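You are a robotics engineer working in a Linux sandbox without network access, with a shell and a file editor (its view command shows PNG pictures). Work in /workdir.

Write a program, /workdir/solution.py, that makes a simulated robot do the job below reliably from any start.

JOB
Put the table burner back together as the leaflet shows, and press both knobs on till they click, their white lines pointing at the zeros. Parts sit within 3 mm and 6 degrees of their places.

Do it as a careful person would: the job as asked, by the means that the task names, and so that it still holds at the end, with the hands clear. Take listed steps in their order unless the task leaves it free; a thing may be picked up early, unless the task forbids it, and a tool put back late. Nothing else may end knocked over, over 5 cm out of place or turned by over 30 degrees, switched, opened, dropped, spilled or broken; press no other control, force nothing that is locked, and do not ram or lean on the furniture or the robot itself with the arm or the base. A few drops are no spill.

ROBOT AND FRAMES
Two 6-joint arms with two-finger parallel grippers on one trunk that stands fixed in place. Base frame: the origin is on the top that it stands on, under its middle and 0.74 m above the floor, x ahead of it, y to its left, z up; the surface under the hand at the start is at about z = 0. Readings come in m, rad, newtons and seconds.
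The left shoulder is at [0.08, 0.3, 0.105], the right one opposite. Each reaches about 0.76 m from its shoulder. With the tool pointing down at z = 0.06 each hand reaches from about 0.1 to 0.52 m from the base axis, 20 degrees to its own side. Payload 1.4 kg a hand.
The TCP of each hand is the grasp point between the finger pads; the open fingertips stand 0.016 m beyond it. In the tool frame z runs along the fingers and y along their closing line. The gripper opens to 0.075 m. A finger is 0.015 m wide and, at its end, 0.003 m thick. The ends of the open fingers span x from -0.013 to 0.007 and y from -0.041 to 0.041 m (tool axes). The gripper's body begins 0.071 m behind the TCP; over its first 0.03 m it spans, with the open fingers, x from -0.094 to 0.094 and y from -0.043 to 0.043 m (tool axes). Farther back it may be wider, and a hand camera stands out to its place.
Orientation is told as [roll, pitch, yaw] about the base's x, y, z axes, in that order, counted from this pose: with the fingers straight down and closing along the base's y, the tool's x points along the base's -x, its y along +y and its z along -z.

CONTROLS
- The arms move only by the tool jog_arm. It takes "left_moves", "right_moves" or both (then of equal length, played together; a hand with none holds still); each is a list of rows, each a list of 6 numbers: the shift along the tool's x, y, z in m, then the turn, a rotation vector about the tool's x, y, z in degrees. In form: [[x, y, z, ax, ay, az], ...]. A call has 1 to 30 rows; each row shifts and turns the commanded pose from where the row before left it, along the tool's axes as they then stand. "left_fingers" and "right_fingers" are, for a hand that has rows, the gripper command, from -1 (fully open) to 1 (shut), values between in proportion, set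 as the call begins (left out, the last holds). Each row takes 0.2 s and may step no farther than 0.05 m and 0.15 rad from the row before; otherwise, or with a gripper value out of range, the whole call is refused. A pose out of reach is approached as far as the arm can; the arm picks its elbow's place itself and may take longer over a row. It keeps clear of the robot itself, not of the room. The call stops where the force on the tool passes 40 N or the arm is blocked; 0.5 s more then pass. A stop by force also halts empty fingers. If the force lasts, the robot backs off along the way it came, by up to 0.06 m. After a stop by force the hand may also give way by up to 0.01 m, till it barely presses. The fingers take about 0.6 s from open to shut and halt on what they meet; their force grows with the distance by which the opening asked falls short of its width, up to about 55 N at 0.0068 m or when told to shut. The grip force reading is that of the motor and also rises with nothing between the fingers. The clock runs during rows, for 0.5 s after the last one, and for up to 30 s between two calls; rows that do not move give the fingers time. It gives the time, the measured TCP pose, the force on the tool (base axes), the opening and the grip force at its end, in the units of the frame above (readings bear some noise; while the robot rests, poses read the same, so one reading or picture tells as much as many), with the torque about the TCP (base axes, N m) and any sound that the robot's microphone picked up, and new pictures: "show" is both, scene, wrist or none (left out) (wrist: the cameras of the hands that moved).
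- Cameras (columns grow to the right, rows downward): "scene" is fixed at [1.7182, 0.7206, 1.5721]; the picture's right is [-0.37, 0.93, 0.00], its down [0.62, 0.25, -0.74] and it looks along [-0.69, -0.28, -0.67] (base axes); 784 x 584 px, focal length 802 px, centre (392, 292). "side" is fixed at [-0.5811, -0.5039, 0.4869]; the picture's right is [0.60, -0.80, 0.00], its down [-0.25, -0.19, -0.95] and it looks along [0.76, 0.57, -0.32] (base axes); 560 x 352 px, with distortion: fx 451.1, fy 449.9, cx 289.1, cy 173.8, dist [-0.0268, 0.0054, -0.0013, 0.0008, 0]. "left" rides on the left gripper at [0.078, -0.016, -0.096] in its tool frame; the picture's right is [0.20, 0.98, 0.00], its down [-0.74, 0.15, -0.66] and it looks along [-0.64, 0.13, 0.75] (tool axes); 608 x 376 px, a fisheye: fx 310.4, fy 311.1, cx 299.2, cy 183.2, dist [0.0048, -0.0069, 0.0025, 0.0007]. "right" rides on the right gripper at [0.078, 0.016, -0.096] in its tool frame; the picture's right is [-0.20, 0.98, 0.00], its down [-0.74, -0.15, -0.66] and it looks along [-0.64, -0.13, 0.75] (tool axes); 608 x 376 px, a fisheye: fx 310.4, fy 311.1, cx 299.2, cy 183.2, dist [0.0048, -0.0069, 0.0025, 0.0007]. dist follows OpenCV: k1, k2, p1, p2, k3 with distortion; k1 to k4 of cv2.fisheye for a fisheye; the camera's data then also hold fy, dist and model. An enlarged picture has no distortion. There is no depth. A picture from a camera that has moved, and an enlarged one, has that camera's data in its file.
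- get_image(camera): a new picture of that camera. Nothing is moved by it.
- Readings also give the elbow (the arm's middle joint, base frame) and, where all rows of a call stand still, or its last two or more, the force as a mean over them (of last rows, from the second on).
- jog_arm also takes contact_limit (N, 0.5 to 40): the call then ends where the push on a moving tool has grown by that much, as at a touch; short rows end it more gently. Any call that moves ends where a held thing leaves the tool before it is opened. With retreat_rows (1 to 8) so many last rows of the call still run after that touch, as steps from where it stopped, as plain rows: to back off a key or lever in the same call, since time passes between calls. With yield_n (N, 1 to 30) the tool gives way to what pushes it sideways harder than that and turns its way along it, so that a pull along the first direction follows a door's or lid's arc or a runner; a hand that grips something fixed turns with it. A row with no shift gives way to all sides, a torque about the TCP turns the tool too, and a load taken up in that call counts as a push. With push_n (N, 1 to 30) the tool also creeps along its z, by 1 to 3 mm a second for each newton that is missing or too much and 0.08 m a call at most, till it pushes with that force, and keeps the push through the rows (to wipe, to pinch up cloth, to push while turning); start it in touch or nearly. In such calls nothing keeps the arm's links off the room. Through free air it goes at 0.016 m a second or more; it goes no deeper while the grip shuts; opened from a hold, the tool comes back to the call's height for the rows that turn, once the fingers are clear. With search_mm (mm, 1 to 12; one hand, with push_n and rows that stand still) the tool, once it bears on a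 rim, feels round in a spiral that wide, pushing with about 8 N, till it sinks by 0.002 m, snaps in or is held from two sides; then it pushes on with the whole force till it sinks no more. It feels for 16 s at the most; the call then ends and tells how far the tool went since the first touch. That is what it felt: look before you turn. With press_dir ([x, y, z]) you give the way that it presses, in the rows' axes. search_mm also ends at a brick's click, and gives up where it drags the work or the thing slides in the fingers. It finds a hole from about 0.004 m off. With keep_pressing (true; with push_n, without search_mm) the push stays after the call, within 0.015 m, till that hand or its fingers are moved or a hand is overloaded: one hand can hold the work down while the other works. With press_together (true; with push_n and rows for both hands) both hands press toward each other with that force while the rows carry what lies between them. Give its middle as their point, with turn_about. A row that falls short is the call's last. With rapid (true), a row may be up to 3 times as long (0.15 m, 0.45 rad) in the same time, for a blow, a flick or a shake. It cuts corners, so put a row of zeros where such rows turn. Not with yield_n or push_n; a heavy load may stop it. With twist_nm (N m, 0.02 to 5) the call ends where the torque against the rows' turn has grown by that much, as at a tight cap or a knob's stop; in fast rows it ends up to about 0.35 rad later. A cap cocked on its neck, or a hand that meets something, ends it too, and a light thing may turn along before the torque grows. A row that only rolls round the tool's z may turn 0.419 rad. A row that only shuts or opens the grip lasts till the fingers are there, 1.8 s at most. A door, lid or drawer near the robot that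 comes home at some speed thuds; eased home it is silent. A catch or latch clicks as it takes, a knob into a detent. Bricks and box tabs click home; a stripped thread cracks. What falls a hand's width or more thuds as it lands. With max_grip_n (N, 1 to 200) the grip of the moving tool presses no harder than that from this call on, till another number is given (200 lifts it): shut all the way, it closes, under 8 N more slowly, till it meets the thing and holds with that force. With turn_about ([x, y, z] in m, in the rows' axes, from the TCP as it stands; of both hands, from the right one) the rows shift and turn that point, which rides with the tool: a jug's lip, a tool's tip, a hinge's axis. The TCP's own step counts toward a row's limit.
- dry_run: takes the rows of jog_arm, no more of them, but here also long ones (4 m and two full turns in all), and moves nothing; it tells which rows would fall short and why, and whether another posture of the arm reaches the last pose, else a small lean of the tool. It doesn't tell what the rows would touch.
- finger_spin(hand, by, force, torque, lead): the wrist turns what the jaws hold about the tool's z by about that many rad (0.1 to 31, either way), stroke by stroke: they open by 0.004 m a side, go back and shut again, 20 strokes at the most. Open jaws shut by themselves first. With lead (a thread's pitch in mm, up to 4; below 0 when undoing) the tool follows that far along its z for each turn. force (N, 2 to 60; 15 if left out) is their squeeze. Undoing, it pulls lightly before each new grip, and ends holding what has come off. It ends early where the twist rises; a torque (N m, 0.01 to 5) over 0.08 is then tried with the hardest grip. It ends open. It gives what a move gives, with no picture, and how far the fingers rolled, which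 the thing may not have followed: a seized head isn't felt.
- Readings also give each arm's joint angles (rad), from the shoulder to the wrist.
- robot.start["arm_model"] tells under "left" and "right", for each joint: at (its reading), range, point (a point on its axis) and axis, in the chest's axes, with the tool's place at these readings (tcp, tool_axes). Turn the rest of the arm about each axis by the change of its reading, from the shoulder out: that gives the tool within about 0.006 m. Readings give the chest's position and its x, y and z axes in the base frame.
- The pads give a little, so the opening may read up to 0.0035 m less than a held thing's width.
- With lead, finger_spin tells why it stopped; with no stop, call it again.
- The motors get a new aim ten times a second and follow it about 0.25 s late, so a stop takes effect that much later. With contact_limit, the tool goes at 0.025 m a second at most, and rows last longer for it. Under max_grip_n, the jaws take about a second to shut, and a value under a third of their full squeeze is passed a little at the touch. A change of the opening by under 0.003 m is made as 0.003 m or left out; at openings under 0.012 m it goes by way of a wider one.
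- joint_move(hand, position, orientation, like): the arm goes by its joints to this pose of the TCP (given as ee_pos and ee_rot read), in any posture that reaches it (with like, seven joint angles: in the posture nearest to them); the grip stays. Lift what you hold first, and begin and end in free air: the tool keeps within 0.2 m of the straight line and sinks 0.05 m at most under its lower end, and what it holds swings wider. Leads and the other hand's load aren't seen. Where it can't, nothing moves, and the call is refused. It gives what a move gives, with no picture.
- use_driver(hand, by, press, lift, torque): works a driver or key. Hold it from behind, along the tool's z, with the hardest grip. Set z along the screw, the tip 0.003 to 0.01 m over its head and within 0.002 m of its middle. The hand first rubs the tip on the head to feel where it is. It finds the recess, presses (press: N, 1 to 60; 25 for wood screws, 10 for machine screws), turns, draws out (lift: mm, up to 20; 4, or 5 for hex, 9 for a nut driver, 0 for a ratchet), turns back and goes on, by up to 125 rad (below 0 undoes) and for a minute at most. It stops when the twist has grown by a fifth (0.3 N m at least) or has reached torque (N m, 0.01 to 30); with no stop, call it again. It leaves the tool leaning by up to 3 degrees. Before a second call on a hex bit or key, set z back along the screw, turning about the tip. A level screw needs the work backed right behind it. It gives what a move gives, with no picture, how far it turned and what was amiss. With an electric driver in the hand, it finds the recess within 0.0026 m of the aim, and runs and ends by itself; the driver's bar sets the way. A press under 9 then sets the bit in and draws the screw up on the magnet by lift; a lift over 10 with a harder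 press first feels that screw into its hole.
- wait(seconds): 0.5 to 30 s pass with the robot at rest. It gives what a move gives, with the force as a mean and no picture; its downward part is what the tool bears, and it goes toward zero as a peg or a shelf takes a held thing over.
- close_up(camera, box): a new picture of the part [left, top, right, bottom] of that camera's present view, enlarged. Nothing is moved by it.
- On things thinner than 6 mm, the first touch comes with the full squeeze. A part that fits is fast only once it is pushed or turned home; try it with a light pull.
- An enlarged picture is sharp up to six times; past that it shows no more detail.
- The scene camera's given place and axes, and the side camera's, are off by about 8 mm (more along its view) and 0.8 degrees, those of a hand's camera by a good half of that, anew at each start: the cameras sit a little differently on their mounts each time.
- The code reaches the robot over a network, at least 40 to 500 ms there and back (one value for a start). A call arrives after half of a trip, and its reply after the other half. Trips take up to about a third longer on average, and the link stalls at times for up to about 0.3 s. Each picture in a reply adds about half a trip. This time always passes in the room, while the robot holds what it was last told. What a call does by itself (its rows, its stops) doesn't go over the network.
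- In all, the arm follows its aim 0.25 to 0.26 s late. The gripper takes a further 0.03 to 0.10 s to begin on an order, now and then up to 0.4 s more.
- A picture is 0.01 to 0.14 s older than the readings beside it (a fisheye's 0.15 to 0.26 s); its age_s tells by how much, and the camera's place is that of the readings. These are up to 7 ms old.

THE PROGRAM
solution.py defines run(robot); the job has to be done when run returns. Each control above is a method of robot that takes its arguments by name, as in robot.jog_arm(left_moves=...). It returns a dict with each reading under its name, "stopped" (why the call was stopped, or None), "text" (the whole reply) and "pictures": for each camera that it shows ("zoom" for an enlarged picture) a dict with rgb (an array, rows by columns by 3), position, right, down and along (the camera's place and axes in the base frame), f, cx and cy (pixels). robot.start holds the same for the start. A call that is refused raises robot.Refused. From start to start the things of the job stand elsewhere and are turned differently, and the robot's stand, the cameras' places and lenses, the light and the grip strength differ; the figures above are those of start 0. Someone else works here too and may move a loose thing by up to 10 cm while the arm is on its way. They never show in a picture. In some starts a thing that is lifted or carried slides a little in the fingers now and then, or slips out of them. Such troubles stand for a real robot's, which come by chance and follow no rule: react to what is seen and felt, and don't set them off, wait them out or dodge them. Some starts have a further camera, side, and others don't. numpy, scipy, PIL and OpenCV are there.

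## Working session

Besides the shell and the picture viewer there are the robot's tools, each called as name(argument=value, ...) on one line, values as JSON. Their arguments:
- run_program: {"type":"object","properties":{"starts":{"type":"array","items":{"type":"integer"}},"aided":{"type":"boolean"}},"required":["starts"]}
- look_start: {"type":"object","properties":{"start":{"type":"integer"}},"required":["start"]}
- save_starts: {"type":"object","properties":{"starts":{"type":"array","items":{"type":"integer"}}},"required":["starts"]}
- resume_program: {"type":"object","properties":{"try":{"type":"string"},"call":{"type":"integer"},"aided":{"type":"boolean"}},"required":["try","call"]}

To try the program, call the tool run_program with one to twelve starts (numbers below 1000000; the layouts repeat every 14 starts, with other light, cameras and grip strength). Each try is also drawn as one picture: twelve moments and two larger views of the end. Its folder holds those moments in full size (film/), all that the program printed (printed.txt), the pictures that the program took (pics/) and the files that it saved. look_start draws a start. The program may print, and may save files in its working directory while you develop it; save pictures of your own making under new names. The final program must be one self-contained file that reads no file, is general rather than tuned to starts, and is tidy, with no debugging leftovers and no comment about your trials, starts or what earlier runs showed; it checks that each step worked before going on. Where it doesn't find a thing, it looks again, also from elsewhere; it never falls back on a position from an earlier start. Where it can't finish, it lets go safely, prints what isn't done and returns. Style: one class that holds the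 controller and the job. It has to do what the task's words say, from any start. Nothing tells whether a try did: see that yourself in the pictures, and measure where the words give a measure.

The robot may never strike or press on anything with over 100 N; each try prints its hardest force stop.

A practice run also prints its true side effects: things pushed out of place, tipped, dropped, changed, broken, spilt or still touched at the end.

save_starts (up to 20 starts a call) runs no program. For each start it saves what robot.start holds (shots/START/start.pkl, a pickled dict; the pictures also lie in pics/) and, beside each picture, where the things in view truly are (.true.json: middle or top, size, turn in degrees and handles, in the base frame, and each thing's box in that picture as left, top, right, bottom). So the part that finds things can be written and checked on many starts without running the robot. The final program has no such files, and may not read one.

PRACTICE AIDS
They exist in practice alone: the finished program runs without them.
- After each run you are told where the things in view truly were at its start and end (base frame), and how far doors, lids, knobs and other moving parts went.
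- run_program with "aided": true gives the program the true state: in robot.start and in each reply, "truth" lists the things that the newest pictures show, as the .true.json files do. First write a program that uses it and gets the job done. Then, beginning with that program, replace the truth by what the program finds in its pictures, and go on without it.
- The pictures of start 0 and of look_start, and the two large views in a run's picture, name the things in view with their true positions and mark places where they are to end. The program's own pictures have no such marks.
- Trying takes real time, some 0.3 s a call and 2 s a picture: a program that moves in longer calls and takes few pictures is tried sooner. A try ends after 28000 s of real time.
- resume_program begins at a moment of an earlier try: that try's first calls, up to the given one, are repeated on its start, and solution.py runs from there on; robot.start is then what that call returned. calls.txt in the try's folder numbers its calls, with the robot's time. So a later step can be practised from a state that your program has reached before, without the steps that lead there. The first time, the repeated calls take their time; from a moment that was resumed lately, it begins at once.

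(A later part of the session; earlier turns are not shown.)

```bash
cd /workdir; cat src/d_fit.py src/e_find.py src/f_arm.py
```

```text
# ---------------------------------------------------------------- fitting shapes to pictures

def visible_edges(view, model, frame, screens=()):
    """Points and tangents (camera frame) of a shape's edges that the picture can show."""
    eye = inverse(frame)[:3, 3]
    toward = (eye - model.points) * [1, 1, 0]
    distance = np.linalg.norm(toward, axis=1, keepdims=True) + 1e-9
    radius = model.limbs[:, None]
    ratio = np.minimum(np.abs(radius) / distance, 1)
    points = model.points + (np.abs(radius) * ratio * toward
                             + radius * np.sqrt(1 - ratio ** 2) * np.cross(UP, toward)) / distance
    seen = ~blocked(model, points, eye)
    points, tangents = carry(frame, points[seen]), model.tangents[seen] @ frame[:3, :3].T
    seen = in_sight(view, points, screens)
    return points[seen], tangents[seen]


def in_sight(view, points, screens=()):
    """Which points (camera frame) are in the picture and hidden by neither hand nor screens."""
    pixels = project(view, points)
    seen = inside(view, pixels) & (points[:, 2] > 0.02) & (sample(view.mask, pixels) == 0)
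    for solid, frame in screens:
        local = inverse(frame)
        seen[seen] = ~blocked(solid, carry(local, points[seen]), local[:3, 3])
    return seen


def pixel_slopes(view, points, normals, pivot):
    """How far each edge moves along its normal per unit of twist about the pivot frame."""
    moved = project(view, points + 1e-5 * pivot[:3, :3].T[:, None]) - project(view, points)
    shift = (moved * normals).sum(-1).T / 1e-5
    return np.c_[shift, np.cross(carry(inverse(pivot), points), shift)]


def match_peaks(offsets, strengths, expected, width):
    """For each expected offset, the best peak nearby and its weight."""
    weights = strengths * np.exp(-0.5 * np.minimum(((offsets - expected[..., None]) / width) ** 2, 40))
    best = weights.argmax(-1)
    return offsets[np.arange(len(offsets)), best], weights.max(-1)


def fit_shape(view, model, guess, spread, pivot=None, screens=(), draws=600):
    """Pose (camera frame) near the guess at which a shape's edges lie on the picture's.

    Spread holds the guess's standard errors along and about the axes of the pivot frame. The result
    has the score (0 to 1), the number of edge points seen and the picture's information on the twist.
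    """
    pivot = guess if pivot is None else pivot
    spread = np.asarray(spread, float)
    prior = np.diag(spread ** -2.0)
    local = inverse(pivot) @ guess
    twist = np.zeros(6)
    result = Record(pose=guess, score=0.0, count=0, info=np.zeros((6, 6)), twist=twist)
    for widths in ((4, 3, 2, 1.5), (2.5, 1.8, 1.3, 1), (1.2, 1, 1)):
        moved = pivot @ twist_pose(twist)
        points, tangents = visible_edges(view, model, moved @ local, screens)
        if len(points) < 12:
            return result
        pixels, normals = edge_normals(view, points, tangents)
        slopes = pixel_slopes(view, points, normals, moved)
        doubt = np.percentile(np.linalg.norm(slopes * spread, axis=1), 80) if draws else 0
        offsets, strengths = edge_peaks(view, pixels, normals, int(min(6 + 2.5 * doubt, 70)))
        strengths *= sample(view.mask, pixels[:, None] + offsets[..., None] * normals[:, None]) == 0
        order = np.argsort(-strengths, axis=1)[:, :8 if draws else 4]
        offsets, strengths = (np.take_along_axis(a, order, 1).astype(np.float32) for a in (offsets, strengths))
        steps = np.zeros((1, 6))
        if draws:
            drawn = np.random.default_rng(0).normal(size=(draws, 6)) * spread
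            thin = slice(None, None, 1 + len(points) // 120)
            merit = match_peaks(offsets[thin], strengths[thin], (drawn @ slopes[thin].T).astype(np.float32),
                                float(max(2.0, doubt / 4)))[1].sum(1)
            steps, draws = np.r_[steps, drawn[np.argsort(-merit)[:24]]], 0
        for width in np.repeat(widths, 2):
            found, weights = match_peaks(offsets, strengths, steps @ slopes.T, width)
            weighted = slopes.T * weights[:, None] / (1 + width ** 2)
            info = weighted @ slopes
            steps = np.linalg.solve(info + prior, weighted @ found[..., None] - prior @ twist[:, None])[..., 0]
        weights = match_peaks(offsets, strengths, steps @ slopes.T, widths[-1])[1]
        best = np.argmax(weights.sum(1) - 0.5 * (((twist + steps) / spread) ** 2).sum(1))
        twist = pose_twist(twist_pose(twist) @ twist_pose(steps[best]))
    return Record(pose=pivot @ twist_pose(twist) @ local, score=weights[best].mean(), count=len(points),
                  info=info[best], twist=twist)


# ---------------------------------------------------------------- finding things

CELL = 1.5 * MM


def has_tint(rgb, tint):
    red, green, blue = np.moveaxis(rgb.astype(np.float32) + 8, -1, 0)
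    is_red = (red > 1.5 * green) & (red - green > 3 * (green - blue))
    is_yellow = (green > 1.45 * blue) & (red > green) & ~is_red
    is_blue = blue > 1.3 * red
    return {"red": is_red, "yellow": is_yellow, "blue": is_blue,
            "grey": ~(is_red | is_yellow | is_blue)}[tint]


def plan_view(view, height):
    """The picture laid on a level plane: the cells' places, their pixels and which are seen."""
    ahead = view.camera[:3, 2] * [1, 1, 0]
    middle = view.camera[:3, 3] + 0.22 * ahead / np.linalg.norm(ahead)
    x, y = np.meshgrid(*[centre + np.arange(-200, 200) * CELL for centre in middle[:2]])
    places = np.dstack([x, y, np.full_like(x, height)])
    points = carry(inverse(view.camera), places)
    seen = in_sight(view, points.reshape(-1, 3)).reshape(x.shape)
    return places, project(view, points), seen


def strongest(response, count, floor, apart=15):
    peaks = np.argwhere((response == cv2.dilate(response, np.ones((apart, apart)))) & (response > floor))
    return [tuple(peak) for peak in peaks[np.argsort(-response[tuple(peaks.T)])[:count]]]


def correlate(image, points, values):
    """For every cell, the mean of the image at the points' offsets, weighted by the values."""
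    half = int(np.abs(points[:, :2]).max() / CELL) + 1
    kernel = np.zeros((2 * half + 1, 2 * half + 1), np.float32)
    column, row = np.round(points[:, :2] / CELL).astype(int).T + half
    np.add.at(kernel, (row, column), values / len(points))
    return cv2.filter2D(image.astype(np.float32), -1, kernel, borderType=cv2.BORDER_CONSTANT)


def propose(view, kind, floor):
    """Rough poses at which a part of this kind may stand on a level surface."""
    places, pixels, seen = plan_view(view, floor + kind.top)
    tone = sample(view.tone, pixels)
    gradient = cv2.Sobel(tone, -1, 1, 0) + 1j * cv2.Sobel(tone, -1, 0, 1)
    field = (gradient ** 2).sum(-1)
    field = seen * field / (np.abs(field) + 0.5)
    field = [cv2.GaussianBlur(part, (0, 0), 0.8) for part in (field.real, field.imag)]
    tinted = has_tint(sample(view.rgb, pixels), kind.tint)
    level = (np.abs(kind.shape.points[:, 2] - kind.top) < 0.2 * MM) & (kind.shape.tangents[:, 2] == 0)
    yaws = np.arange(0, 90, 4) * DEG if kind is SUPPORT else [0.0]
    responses = []
    for yaw in yaws:
        frame = level_pose((0, 0, 0), yaw)
        points = carry(frame, kind.shape.points[level])
        across = -(carry(frame, kind.shape.tangents[level]) @ [1, 1j, 0]) ** 2
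        outline = correlate(field[0], points, across.real) + correlate(field[1], points, across.imag)
        if kind is KNOB:
            outline = 0.5 * outline + correlate(tinted, 0.8 * points, 0.4) - correlate(tinted, 1.5 * points, 0.8)
        responses.append(outline * correlate(tinted, carry(frame, kind.face), 1.0) ** 2)
    best = np.argmax(responses, axis=0)
    near = np.linalg.norm(places - view.camera[:3, 3], axis=-1) < 0.44
    return [level_pose(places[peak] - UP * kind.top, yaws[best[peak]])
            for peak in strongest(np.max(responses, axis=0) * near, 5, 0.1)]


def looks_like(view, kind, frame):
    """Whether the colours agree with a part of this kind at this pose (camera frame)."""
    def colours(points):
        points = carry(frame, points)
        return sample(view.rgb, project(view, points[in_sight(view, points)]))

    face = colours(kind.face)
    if len(face) < 4 or has_tint(face, kind.tint).mean() < 0.6:
        return False
    if kind is KNOB:
        stripe = shape(line((0, 6, 25), (0, 15, 25), 1)).points
        white, plain = colours(stripe), colours(stripe * [1, -1, 1])
        return min(len(white), len(plain)) < 3 or white[:, 1].mean() > plain[:, 1].mean() + 12
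    return True


def sight(view, kind, guess, spread, screens=(), any_yaw=False):
    """The best fit of a part near a guessed pose, with both poses in the base frame."""
    yaws = np.arange(12) * 30 * DEG if any_yaw and kind is KNOB else [0.0]
    spread = np.r_[spread[:5], 12 * DEG if len(yaws) > 1 else 1e-3 if kind.round else spread[5]]
    fits = [fit_shape(view, kind.shape, inverse(view.camera) @ guess @ level_pose((0, 0, 0), yaw),
                      spread, screens=screens) for yaw in yaws]
    for fit in fits:
        fit.score *= looks_like(view, kind, fit.pose) * min(1, fit.count / (0.2 * len(kind.shape.points)))
    best = max(fits, key=lambda fit: fit.score)
    return Record(kind=kind, pose=view.camera @ best.pose, score=best.score, merit=(best.score - 0.3) * best.count)


def clutter(view, part):
    """How much of the ground around a part, or of a cap's smooth top, is crossed by edges."""
    frame = inverse(view.camera) @ part.pose
    pixels = project(view, carry(frame, part.kind.shape.points))
    normals = np.array([heading(angle)[:2] for angle in np.arange(0, 360, 6) * DEG])
    outline = pixels[np.argmax(pixels @ normals.T, axis=0)]
    scale = view.focal[0] * MM / np.linalg.norm(frame[:3, 3])
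    shares = []
    for margin in (7, -11) if "cap" in part.kind.name else (7,):
        probes = outline + margin * scale * normals
        seen = inside(view, probes) & (sample(view.mask, probes) == 0)
        edges = edge_peaks(view, probes, normals, int(3 * scale) + 1)[1].max(1) > 0.5
        shares.append(edges[seen].mean() if seen.mean() > 0.3 else 1.0)
    return max(shares)


def find_parts(view, floor, screens=(), known=()):
    """The parts that stand upright and clear on a level surface."""
    guesses = [(kind, guess) for kind in KINDS for guess in propose(view, kind, floor)]
    found = [sight(view, kind, guess, spread_of((3, 3, 2), (0.5, 0.5, 2.5)), screens, any_yaw=True)
             for kind, guess in guesses + [(part.kind, part.pose) for part in known]
             if in_sight(view, carry(inverse(view.camera) @ guess, kind.hull), screens).mean() > 0.55]
    return [part for part in found if part.score > 0.45 and part.score - 0.5 * clutter(view, part) > 0.3]


def dark_spots(view):
    """Places (base frame) of small dark spots on an even ground at the height of the burner's top."""
    places, pixels, seen = plan_view(view, BURNER_TOP)
    tone = sample(view.tone, pixels).mean(-1)
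    core = cv2.GaussianBlur(tone, (0, 0), 1.5)
    rim = np.zeros((23, 23), np.uint8)
    cv2.circle(rim, (11, 11), 10, 1)
    darkness = (cv2.erode(core, rim) - core) * seen
    return np.array([places[peak] for peak in strongest(darkness, 24, 0.25, 13)]).reshape(-1, 3)


def find_burner(view, model, screens=()):
    """The best fit of the burner (camera frame), found by the pattern of its holes and spindles."""
    spots = dark_spots(view)
    marks = np.array([(*mark, 50) for mark in LEG_HOLES + list(SPINDLES.values())]) * MM
    seen, known = spots @ [1, 1j, 0], marks @ [1, 1j, 0]
    matches = {}
    for (a, b), (i, j) in product(combinations(range(len(seen)), 2), permutations(range(len(known)), 2)):
        scale = (seen[b] - seen[a]) / (known[j] - known[i])
        if 0.8 < abs(scale) < 1.25 and abs(known[j] - known[i]) > 0.1:
            gaps = np.abs((seen[a] + scale * (known - known[i]))[:, None] - seen)
            pairs = tuple((mark, gaps[mark].argmin()) for mark in np.flatnonzero(gaps.min(1) < 12 * MM))
            if len(pairs) >= 4:
                origin = seen[a] - scale * known[i]
                matches[pairs] = level_pose((origin.real, origin.imag, 0), np.angle(scale))
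    best = Record(score=0.0, count=0)
    for pairs in sorted(matches, key=len, reverse=True)[:10]:
        mark, spot = np.array(pairs).T
        guess = inverse(view.camera) @ matches[pairs]
        pixels = project(view, carry(inverse(view.camera), spots[spot]))
        twist = least_squares(
            lambda twist: np.r_[(project(view, carry(guess @ twist_pose(twist), marks[mark])) - pixels).ravel(),
                                twist / [0.05, 0.05, 0.015, 0.04, 0.04, 0.2]],
            np.zeros(6), loss="soft_l1").x
        fit = fit_shape(view, model, guess @ twist_pose(twist), spread_of(1.5, 0.8), screens=screens)
        if fit.count > 150 and fit.score > best.score:
            best = fit
    return best


def fit_fingers(view, tool, opening):
    """The fit of the tool (camera frame) by the outline of its fingers."""
    corners = finger_corners(opening) / MM
    ridges = [line(finger[k, c], finger[k + 1, c], 1) for finger in corners for k in range(5) for c in range(5)]
    tips = [line(finger[k, c - 1], finger[k, c], 0.3) for finger in corners for k in (0, 1) for c in range(5)]
    edges = join(*ridges, *tips).edges
    bare = Record(**{**vars(view), "mask": np.zeros(view.rgb.shape[:2], np.uint8)})
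    for doubt in (5 * MM, 2 * MM):
        pixels, normals = edge_normals(view, carry(tool, edges[:, :3] * MM), edges[:, 3:6] @ tool[:3, :3].T)
        mask = hand_mask(view, tool, opening, 0)
        outer = (sample(mask, pixels + 1.8 * normals) < 128) | (sample(mask, pixels - 1.8 * normals) < 128)
        fit = fit_shape(bare, shape(Record(edges=edges[outer])), tool, [doubt] * 3 + [0.03 * DEG] * 3, draws=3000)
        tool = fit.pose
    return fit


# ---------------------------------------------------------------- arm kinematics

JOINTS = [0, 1, 3, 4, 5, 6]
# Standard errors of what an arm's readings don't tell: each joint's offset and give, the twist of
# the arm's foot, the lasting twist of its tool and the play that changes with posture and load.
PLAY = spread_of(0.8, 0.2)
ARM_DOUBT = np.r_[np.array([1, 1, 1, 2.5, 2.5, 1.5]) * DEG, [0.005] * 6,
                  spread_of(6, 0.6), spread_of(1.2, 0.5), PLAY]


def make_arm(start, hand):
    model, chest = start["arm_model"][hand], pose(start["chest position"], np.transpose(start["chest axes"]))
    points = carry(chest, np.array(model["point"])[JOINTS])
    axes = np.array(model["axis"])[JOINTS] @ chest[:3, :3].T
    axes /= np.linalg.norm(axes, axis=1, keepdims=True)
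    home = chest @ pose(model["tcp"], Rotation.from_matrix(np.transpose(model["tool_axes"])).as_matrix())
    wrist = points[5] + axes[5] * ((points[4] - points[5]) @ axes[5])
    arm = Record(hand=hand, side=np.sign(points[0, 1]), points=points, axes=axes, home=home,
                 at=np.array(model["at"])[JOINTS], limits=np.array(model["range"])[JOINTS],
                 foot=points[0] * [1, 1, 0], wrist=carry(inverse(home), wrist),
                 shoulder=np.linalg.norm((points[1] - points[0])[:2]),
                 links=np.linalg.norm(np.diff([*points[1:4], wrist], axis=0), axis=1))
    arm.home_angles, ways = link_angles(arm, home)
    arm.signs = np.sign((ways * axes).sum(1))
    return arm


def link_angles(arm, tool):
    """The angles between the links that put the tool at a pose, and the axes they are counted about."""
    wrist, pointing = carry(tool, arm.wrist) - arm.foot, tool[:3, 2]
    azimuth = np.arctan2(wrist[1], wrist[0])
    out, side = heading(azimuth), heading(azimuth + np.pi / 2)
    lean = np.arctan2(pointing @ out, -pointing[2])
    fifth = out * np.cos(lean) + UP * np.sin(lean)
    upper, fore, last = arm.links
    ahead = wrist @ out - last * np.sin(lean) - arm.shoulder
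    above = wrist[2] + last * np.cos(lean) - arm.points[1, 2]
    span, slope = np.hypot(ahead, above), np.arctan2(ahead, above)
    first = slope - np.arccos(np.clip((upper ** 2 + span ** 2 - fore ** 2) / (2 * upper * span), -1, 1))
    second = slope + np.arccos(np.clip((fore ** 2 + span ** 2 - upper ** 2) / (2 * fore * span), -1, 1))
    roll = np.arctan2(fifth @ tool[:3, 1], -fifth @ tool[:3, 0])
    angles = [azimuth, first, second - first, -lean - second, np.arcsin(pointing @ side), roll]
    return np.array(angles), np.array([UP, side, side, side, fifth, pointing])


def joints_of(arm, tool):
    return arm.at + arm.signs * (link_angles(arm, tool)[0] - arm.home_angles)


def tool_of(arm, joints):
    result = arm.home
    for point, axis, angle in zip(arm.points[::-1], arm.axes[::-1], (joints - arm.at)[::-1]):
        axes = turn(axis * angle)
        result = pose(point - axes @ point, axes) @ result
    return result


def true_tool(arm, errors, joints):
    """Where the tool truly is at these joint readings."""
    bent = joints + errors[:6] + errors[6:12] * (joints - arm.at)
    return twist_pose(errors[12:18]) @ tool_of(arm, bent) @ twist_pose(errors[18:24] + errors[24:])


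def joint_readings(arm, errors, tool):
    """The joint readings at which the tool truly has this pose."""
    foot, tip = twist_pose(errors[12:18]), twist_pose(errors[18:24] + errors[24:])
    bent = joints_of(arm, inverse(foot) @ tool @ inverse(tip))
    return arm.at + (bent - errors[:6] - arm.at) / (1 + errors[6:12])


def stance_pose(arm, azimuth, radius, height, lean=0.0, aside=0.0, roll=0.0):
    """A tool pose given about the arm's foot; lean tips the fingers outward."""
    axes = turn(UP * azimuth) @ turn([0, -lean, 0]) @ turn([aside, 0, 0]) @ turn(UP * roll) @ TOOL_DOWN
    return pose(arm.foot + heading(azimuth) * radius + UP * height, axes)


def stance_of(arm, tool):
    x, y, z = tool[:3, 3] - arm.foot
    azimuth = np.arctan2(y, x)
    pitch, aside, roll = Rotation.from_matrix(turn(-UP * azimuth) @ tool[:3, :3] @ TOOL_DOWN).as_euler("YXZ")
    return np.array([azimuth, np.hypot(x, y), z, -pitch, aside, roll])


def camera_housing(arm):
    return np.array([95, -20 * arm.side, -115]) * MM


def ease(arm, joints, tool):
    """Roughly how many radians a posture has to spare; below zero the arm can't take it."""
    room = np.minimum(joints - arm.limits[:, 0], arm.limits[:, 1] - joints) - 0.02
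    azimuth, pitch, bend = (arm.home_angles + arm.signs * (joints - arm.at))[:3]
    shoulder = arm.foot + heading(azimuth) * arm.shoulder + UP * arm.points[1, 2]
    upper = heading(azimuth) * np.sin(pitch) + UP * np.cos(pitch)
    housing = carry(tool, camera_housing(arm)) - shoulder
    gap = min(np.linalg.norm(housing - link * max(housing @ link, 0)) for link in (upper, -UP))
    return min(room.min(), 0.5 * (bend - 0.3), 8 * (gap - 0.068))


def hand_points(arm, opening):
    """Points on the hand's surface, in the tool frame."""
    corners = finger_corners(opening)
    corners = np.concatenate([corners, (corners[:, 1:] + corners[:, :-1]) / 2], axis=1)
    corners = np.concatenate([corners, (corners[:, :, 1:3] + corners[:, :, 2:4]) / 2], axis=2)
    palm = [(x, y, -56) for x in (-90, -65, -40, -15, 10) for y in (-50, -25, 0, 25, 50)]
    motors = [(-80, y, z) for y in (-25, 25) for z in (-100, -140)] + [(-110, 0, -170)]
    housing = camera_housing(arm) + 28 * MM * np.vstack([np.eye(3), -np.eye(3), [[0.6, 0, 0.8]]])
    return np.vstack([corners.reshape(-1, 3), np.array(palm + motors) * MM, housing])
```

```bash
cd /workdir; cat src/g_move.py src/h_sense.py
```

```text
# ---------------------------------------------------------------- the job

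FULL_OPENING = 75 * MM
SLIT = 14 * MM
GOOD_BURNER = 0.5
GOOD_PART = 0.47
POLE = shape(cylinder(45, 0, 600))
HOVER = 25 * MM
# Stances to look for parts from: azimuth toward the arm's own side, radius, lean and roll.
SURVEYS = [(10, 0.3, 8, -75), (25, 0.21, 0, 0), (-5, 0.3, 8, 75), (-35, 0.3, 8, 75),
           (-50, 0.21, 0, 0), (-15, 0.21, 0, 0), (40, 0.22, 0, 90), (60, 0.21, 0, 0), (50, 0.27, 5, -75)]


class BurnerJob:
    """Puts the table burner together with both arms, guided by the cameras on the hands.

    A Kalman filter holds the burner's place and the errors of both arms, and every picture of the
    burner refines it. Tool poses are meant as true poses unless they are called read.
    """

    def __init__(self, robot):
        self.robot, self.reading = robot, robot.start
        self.arms = [make_arm(robot.start, hand) for hand in ("left", "right")]
        self.doubt = np.diag(np.r_[1, 1, 3, ARM_DOUBT, ARM_DOUBT] ** 2)
        self.state = np.zeros(len(self.doubt))
        for arm, errors in zip(self.arms, np.arange(3, len(self.state)).reshape(2, -1)):
            arm.errors, arm.play = errors, errors[-6:]
            arm.lens = make_view(robot.start["pictures"][arm.hand])
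            arm.mount, arm.mount_error = inverse(self.read_tool(arm)) @ arm.lens.read, np.eye(4)
            arm.load, arm.hold, arm.lost, arm.parked = None, None, None, False
        self.loose, self.fitted, self.surveys = [], [], []
        self.back = max(self.read_tool(arm)[0, 3] for arm in self.arms) + 0.06

    # ------------------------------------------------------------ moving

    def read_tool(self, arm):
        axes = Rotation.from_euler("xyz", self.reading[f"{arm.hand}_ee_rot"]).as_matrix()
        return pose(self.reading[f"{arm.hand}_ee_pos"], axes @ TOOL_DOWN)

    def tool(self, arm):
        return true_tool(arm, self.state[arm.errors], joints_of(arm, self.read_tool(arm)))

    def opening(self, arm):
        return self.reading[f"{arm.hand}_opening"]

    def spare(self, arm, tool):
        return ease(arm, joint_readings(arm, self.state[arm.errors], tool), tool)

    def jog(self, arm, rows, opening=None, **options):
        """Runs rows, and tells whether they ran to their end."""
        if opening is not None:
            options[f"{arm.hand}_fingers"] = float(np.clip(1 - 2 * opening / FULL_OPENING, -1, 1))
        self.reading = self.robot.jog_arm(**{f"{arm.hand}_moves": np.array(rows).tolist()}, **options)
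        if arm.load and "left the tool" in self.reading["text"]:
            self.lose(arm)
        return not self.reading["stopped"] and "out of reach" not in self.reading["text"]

    def lose(self, arm):
        name, arm.lost, arm.load = arm.load.kind.name, self.tool(arm) @ arm.hold, None
        raise RuntimeError(f"the {name} slipped out of the {arm.hand} hand")

    def set_fingers(self, arm, opening):
        self.jog(arm, np.zeros((2, 6)), opening)

    def follow(self, arm, path, stride=30 * MM, **options):
        """Takes the tool through a list of poses, and tells whether it got to the end."""
        stations = [self.read_tool(arm)]
        for tool in path:
            here = stations[-1]
            twist = pose_twist(inverse(here) @ tool_of(arm, joint_readings(arm, self.state[arm.errors], tool)))
            count = 1 + int(max(np.linalg.norm(twist[:3]) / stride, np.linalg.norm(twist[3:]) / 0.14))
            stations += [here @ twist_pose(twist * (k + 1) / count) for k in range(count)]
        rows = [pose_twist(inverse(a) @ b) / [1, 1, 1, DEG, DEG, DEG] for a, b in zip(stations, stations[1:])]
        return all(self.jog(arm, rows[k:k + 30], **options) for k in range(0, len(rows), 30))

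    def settle(self, arm, tool, within=0.7 * MM):
        """Brings the tool to rest at a pose in free air nearby."""
        for _ in range(3):
            if not self.follow(arm, [tool, tool], 15 * MM) or distance(self.tool(arm), tool) < within:
                break

    def lower(self, arm, tool):
        """Sinks gently to a pose, and gives the height that is left where something bears the tool."""
        for _ in range(4):
            before = self.tool(arm)[2, 3]
            if self.follow(arm, [tool], 5 * MM, contact_limit=9) or before - self.tool(arm)[2, 3] < 1 * MM:
                break
        return self.tool(arm)[2, 3] - tool[2, 3]

    def outline(self, arm, opening):
        """Points on the hand and on what it holds, in the tool frame."""
        held = carry(arm.hold, arm.load.kind.hull) if arm.load else np.zeros((0, 3))
        return np.vstack([hand_points(arm, opening), held])

    def gap(self, points, ignored=None):
        """How far each point is from the things about, and from the leaflet that leans back behind them."""
        self.back = max(self.back, *(carry(frame, solid.points)[:, 0].max() for solid, frame in self.things()))
        gaps = self.back + 15 * MM + 0.4 * points[:, 2] - points[:, 0]
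        for solid, frame in self.things(ignored):
            local = carry(inverse(frame), points)
            near = np.all(np.abs(local) < solid.extent + 30 * MM, axis=1)
            gaps[near] = np.minimum(gaps[near], clearance(solid, local[near]))
        return gaps

    def raised(self, arm, stance, outline, level):
        """The pose nearest a stance that the arm can take with the whole outline above a level."""
        for lean in sorted(range(-15, 40, 3), key=abs):
            tool = stance_pose(arm, *stance[:3], stance[3] + lean * DEG, *stance[4:])
            tool = shifted(tool, UP * max(0, level - carry(tool, outline)[:, 2].min()))
            if self.spare(arm, tool) > 0:
                return tool
        return None

    def route(self, arm, goal, outline):
        """The lowest clear way to a pose: the poses up, those across and those down."""
        def climb(tool, level):
            levels = np.arange(level, carry(tool, outline)[:, 2].min(), -12 * MM)[::-1]
            return [self.raised(arm, stance_of(arm, tool), outline, z) for z in levels]

        start = self.tool(arm)
        first, last = stance_of(arm, start), stance_of(arm, goal)
        shares = np.linspace(0, 1, 3 + int(max(np.abs(last - first) / [0.07, 0.025, 0.025, 0.1, 0.1, 0.12])))
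        best = Record(gap=-np.inf)
        for level, early, inward in product(np.arange(0.08, 0.15, 0.015), (0, 0.3, -0.3), (0, 0.8)):
            stances = first + shares[:, None] * (last - first)
            stances[:, 1] += inward * np.sin(np.pi * shares) * (0.27 - stances[:, 1])
            stances[:, 5] += early * np.sin(np.pi * shares) * (last[5] - first[5])
            way = Record(up=climb(start, level), down=climb(goal, level)[::-1] + [goal],
                         across=[self.raised(arm, stance, outline, level) for stance in stances])
            if all(tool is not None for tool in way.up + way.across + way.down):
                way.gap = self.gap(np.vstack([carry(tool, outline) for tool in way.across])).min()
                best = max(best, way, key=lambda way: way.gap)
            if best.gap > 17 * MM:
                break
        if best.gap <= 0:
            raise RuntimeError(f"the {arm.hand} hand has no clear way")
        return best

    def travel(self, arm, goal, opening=None):
        """Takes the tool over the work to a pose, after the other hand has made way."""
        for other in self.arms:
            if other is not arm and not other.parked:
                self.park(other)
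        self.go(arm, goal, opening)

    def go(self, arm, goal, opening=None):
        arm.parked = False
        self.loosen(arm)
        for _ in range(3):
            way = self.route(arm, goal, self.outline(arm, max(self.opening(arm), opening or 0)))
            if (self.follow(arm, way.up) and self.follow(arm, way.across[1:], opening=opening)
                    and self.follow(arm, way.down + [goal])) or distance(self.tool(arm), goal) < 5 * MM:
                return
        raise RuntimeError(f"the {arm.hand} hand was held up on its way")

    def park(self, arm):
        self.go(arm, stance_pose(arm, 40 * DEG * arm.side, 0.23, 0.155))
        arm.parked = True

    # ------------------------------------------------------------ seeing

    def burner(self, state=None):
        x, y, yaw = (self.state if state is None else state)[:3]
        return level_pose((x, y, 0), yaw)

    def assembly(self, ignored=None):
        """The burner's shape, with the solids of the parts fitted so far."""
        pieces = [(BURNER, np.zeros(3))] + [(part.kind.shape, part.seat[:3, 3])
                                            for part in self.fitted if part is not ignored]
        return Record(**{
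            **vars(BURNER), "extent": BURNER.extent + UP * 35 * MM,
            "tubes": np.vstack([solid.tubes + [x, y, 0, 0, z, z] for solid, (x, y, z) in pieces]),
            "boxes": np.vstack([solid.boxes + np.r_[place, place] for solid, place in pieces])})

    def things(self, ignored=None):
        """Shapes and poses of everything known to stand on the table."""
        burner = [(self.assembly(ignored), self.burner())] if self.state[:2].any() else []
        return [(POLE, np.eye(4)), *burner,
                *[(part.kind.shape, part.pose) for part in self.loose if part is not ignored]]

    def screens(self, view, ignored=None):
        return [(solid, inverse(view.camera) @ frame) for solid, frame in self.things(ignored)]

    def loosen(self, arm):
        """Forgets the play of an arm whose posture or load changes."""
        self.state[arm.play] = self.doubt[arm.play] = self.doubt[:, arm.play] = 0
        self.doubt[arm.play, arm.play] = PLAY ** 2

    def look(self, arm, points=None):
        """A picture from a hand's camera, enlarged around the points if they leave room for that."""
        half = np.inf
        if points is not None:
            pixels = project(arm.lens, carry(inverse(self.tool(arm) @ arm.mount_error @ arm.mount), points))
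            middle, half = (pixels.min(0) + pixels.max(0)) / 2, max(120, np.ptp(pixels, axis=0).max() / 2 + 25)
        if half < 200 and inside(arm.lens, middle, 20):
            box = np.r_[np.maximum(middle - half, 0), np.minimum(middle + half, arm.lens.rgb.shape[1::-1])]
            picture = self.robot.close_up(camera=arm.hand, box=box.astype(int).tolist())["pictures"]["zoom"]
        else:
            picture = self.robot.get_image(camera=arm.hand)["pictures"][arm.hand]
        view = make_view(picture)
        view.arm, view.opening, view.joints = arm, self.opening(arm), joints_of(arm, self.read_tool(arm))
        view.mount = pose(arm.mount[:3, 3], (inverse(self.read_tool(arm)) @ view.read)[:3, :3])
        return self.locate(view)

    def locate(self, view):
        """Gives a view its camera's pose and the mask of the hand, by what is known now."""
        view.tool = inverse(view.arm.mount_error @ view.mount)
        view.camera = true_tool(view.arm, self.state[view.arm.errors], view.joints) @ inverse(view.tool)
        view.mask = hand_mask(view, view.tool, view.opening)
        return view

    def sight_burner(self, view):
        """Refines the filter by a picture, and tells whether the burner was seen in it."""
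        def predicted(state):
            return inverse(true_tool(arm, state[arm.errors], view.joints)) @ self.burner(state)

        def slopes_at(state):
            back = inverse(predicted(state))
            return np.transpose([pose_twist(predicted(state + 1e-6 * unit) @ back) / 1e-6
                                 for unit in np.eye(len(state))])

        arm, model = view.arm, self.assembly()
        screens = [(arm.load.kind.shape, view.tool @ arm.hold)] if arm.load else []
        self.doubt[arm.play, arm.play] += (PLAY / 2) ** 2
        self.doubt[:3, :3] += np.diag([0.2 * MM, 0.2 * MM, 0.05 * DEG]) ** 2
        slopes = slopes_at(self.state)
        spread = np.minimum(1.5 * np.sqrt(np.diag(slopes @ self.doubt @ slopes.T)), spread_of(10, 3))
        fit = fit_shape(view, model, view.tool @ predicted(self.state), spread, view.tool, screens)
        if fit.score < GOOD_BURNER or fit.count < 40:
            found = find_burner(view, model, screens)
            if found.score < GOOD_BURNER:
                return False
            fit = fit_shape(view, model, found.pose, spread_of(2, 1), view.tool, screens)
            seen = view.camera @ fit.pose
            if np.any(np.abs(pose_twist(inverse(self.burner()) @ seen)) > 3 * spread):
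                self.state[:3] = *seen[:2, 3], yaw_of(seen)
                self.doubt[:3, :3] += np.eye(3)
        state, info = self.state, fit.info / 4
        for _ in range(3):
            slopes = slopes_at(state)
            miss = pose_twist(inverse(view.tool) @ fit.pose @ inverse(predicted(state)))
            gain = self.doubt @ slopes.T @ np.linalg.solve(info @ slopes @ self.doubt @ slopes.T + np.eye(6), info)
            state = self.state + gain @ (miss + slopes @ (state - self.state))
        doubt = self.doubt - gain @ slopes @ self.doubt
        self.state, self.doubt = state, (doubt + doubt.T) / 2
        self.locate(view)
        return True

    def seek_burner(self, arm):
        """The first view that shows the burner, and its rough pose."""
        for (radius, lean), azimuth in product(((0.2, 0), (0.32, 12)), (-45, -20, -70)):
            self.travel(arm, stance_pose(arm, azimuth * DEG * arm.side, radius, 0.155, lean * DEG), SLIT)
            view = self.look(arm)
            found = find_burner(view, BURNER)
            if found.score > GOOD_BURNER:
                return view, view.camera @ found.pose
        raise RuntimeError("the burner wasn't found")

    def calibrate(self, arm):
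        """Learns from views of the burner and of the fingers where an arm truly is."""
        view, seen = self.seek_burner(arm)
        if not self.state[:2].any():
            self.state[:3] = *seen[:2, 3], yaw_of(seen)
        middle = np.clip(seen[:3, 3], arm.foot + (0.24, -0.34, 0.125), arm.foot + (0.32, 0.34, 0.125))
        azimuth = stance_of(arm, pose(middle))[0]
        views, shifts = [view], []
        for lean, roll in ((0, 0), (8, 75), (24, 0), (8, -75)):
            place = pose(middle - heading(azimuth + roll * DEG) * (0.07 + lean / 600))
            stance = np.r_[stance_of(arm, place)[:3], lean * DEG, 0, roll * DEG]
            self.travel(arm, self.raised(arm, stance, self.outline(arm, 0.06), 0.105), 0.06)
            views.append(self.look(arm))
            zoom = self.look(arm, carry(self.tool(arm), finger_corners(0.06)[:, :5].reshape(-1, 3)))
            fit = fit_fingers(zoom, zoom.tool, zoom.opening)
            if fit.score > 0.55:
                shifts.append((inverse(fit.pose) @ zoom.tool)[:3, 3])
        if not shifts:
            raise RuntimeError(f"the {arm.hand} camera doesn't make out its fingers")
        arm.mount_error = pose(np.median(shifts, axis=0))
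        count = 0
        for view in views:
            self.loosen(arm)
            count += self.sight_burner(self.locate(view))
        if count < 3:
            raise RuntimeError(f"the {arm.hand} camera doesn't make out the burner")
        self.surveys += views

    def forget(self, *parts):
        self.loose = [part for part in self.loose if not any(part is other for other in parts)]

    def survey(self, arm):
        """Updates the loose parts by a picture from where a hand is."""
        view = self.look(arm)
        self.surveys.append(view)
        shown = find_parts(view, TRAY_FLOOR, self.screens(view)[:2], self.loose)
        for found in sorted(shown, key=lambda part: part.merit):
            found.pose = levelled(found.pose)
            rivals = [part for part in self.loose if distance(part.pose, found.pose) < 35 * MM]
            if all(part.kind is found.kind or part.merit < found.merit for part in rivals):
                self.forget(*rivals)
                self.loose.append(found)
        return view

    def survey_from(self, arm, azimuth, radius, lean, roll):
        self.travel(arm, stance_pose(arm, azimuth * DEG * arm.side, radius, 0.16 + lean * MM, lean * DEG,
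                                     roll=roll * DEG * arm.side), SLIT)
        self.survey(arm)

    def stock(self, kind, count):
        """That many loose parts of a kind, searched for with both hands if they aren't known."""
        for stances, arm in product((SURVEYS[:4], SURVEYS[4:]), sorted(self.arms, key=lambda arm: arm.parked)):
            for stance in stances:
                parts = sorted((part for part in self.loose if part.kind is kind), key=lambda part: -part.merit)
                if len(parts) >= count:
                    return parts[:count]
                self.survey_from(arm, *stance)
        raise RuntimeError(f"a {kind.name} wasn't found")

    def look_at_seat(self, arm, kind, seat):
        """A picture of a seat, of the burner around it and of what the hand holds."""
        around = carry(self.burner() @ seat, [(50 * MM * a, 50 * MM * b, 0) for a in SIGNS for b in SIGNS])
        around[:, 2] = BURNER_TOP
        part = self.tool(arm) @ arm.hold if arm.load else self.burner() @ seat
        return self.look(arm, np.vstack([around, carry(part, kind.hull)]))

    def sight_load(self, view):
        """Measures how a hand holds its part."""
        arm = view.arm
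        for spread in (spread_of(2, 2.5), spread_of(5, 9)):
            fit = fit_shape(view, arm.load.kind.shape, view.tool @ arm.hold, spread, view.tool)
            if fit.score > GOOD_PART and looks_like(view, arm.load.kind, fit.pose):
                arm.hold = inverse(view.tool) @ fit.pose
                return
        if self.opening(arm) < 0.5 * MM:
            self.lose(arm)
        raise RuntimeError(f"the {arm.load.kind.name} can't be made out in the hand")
```

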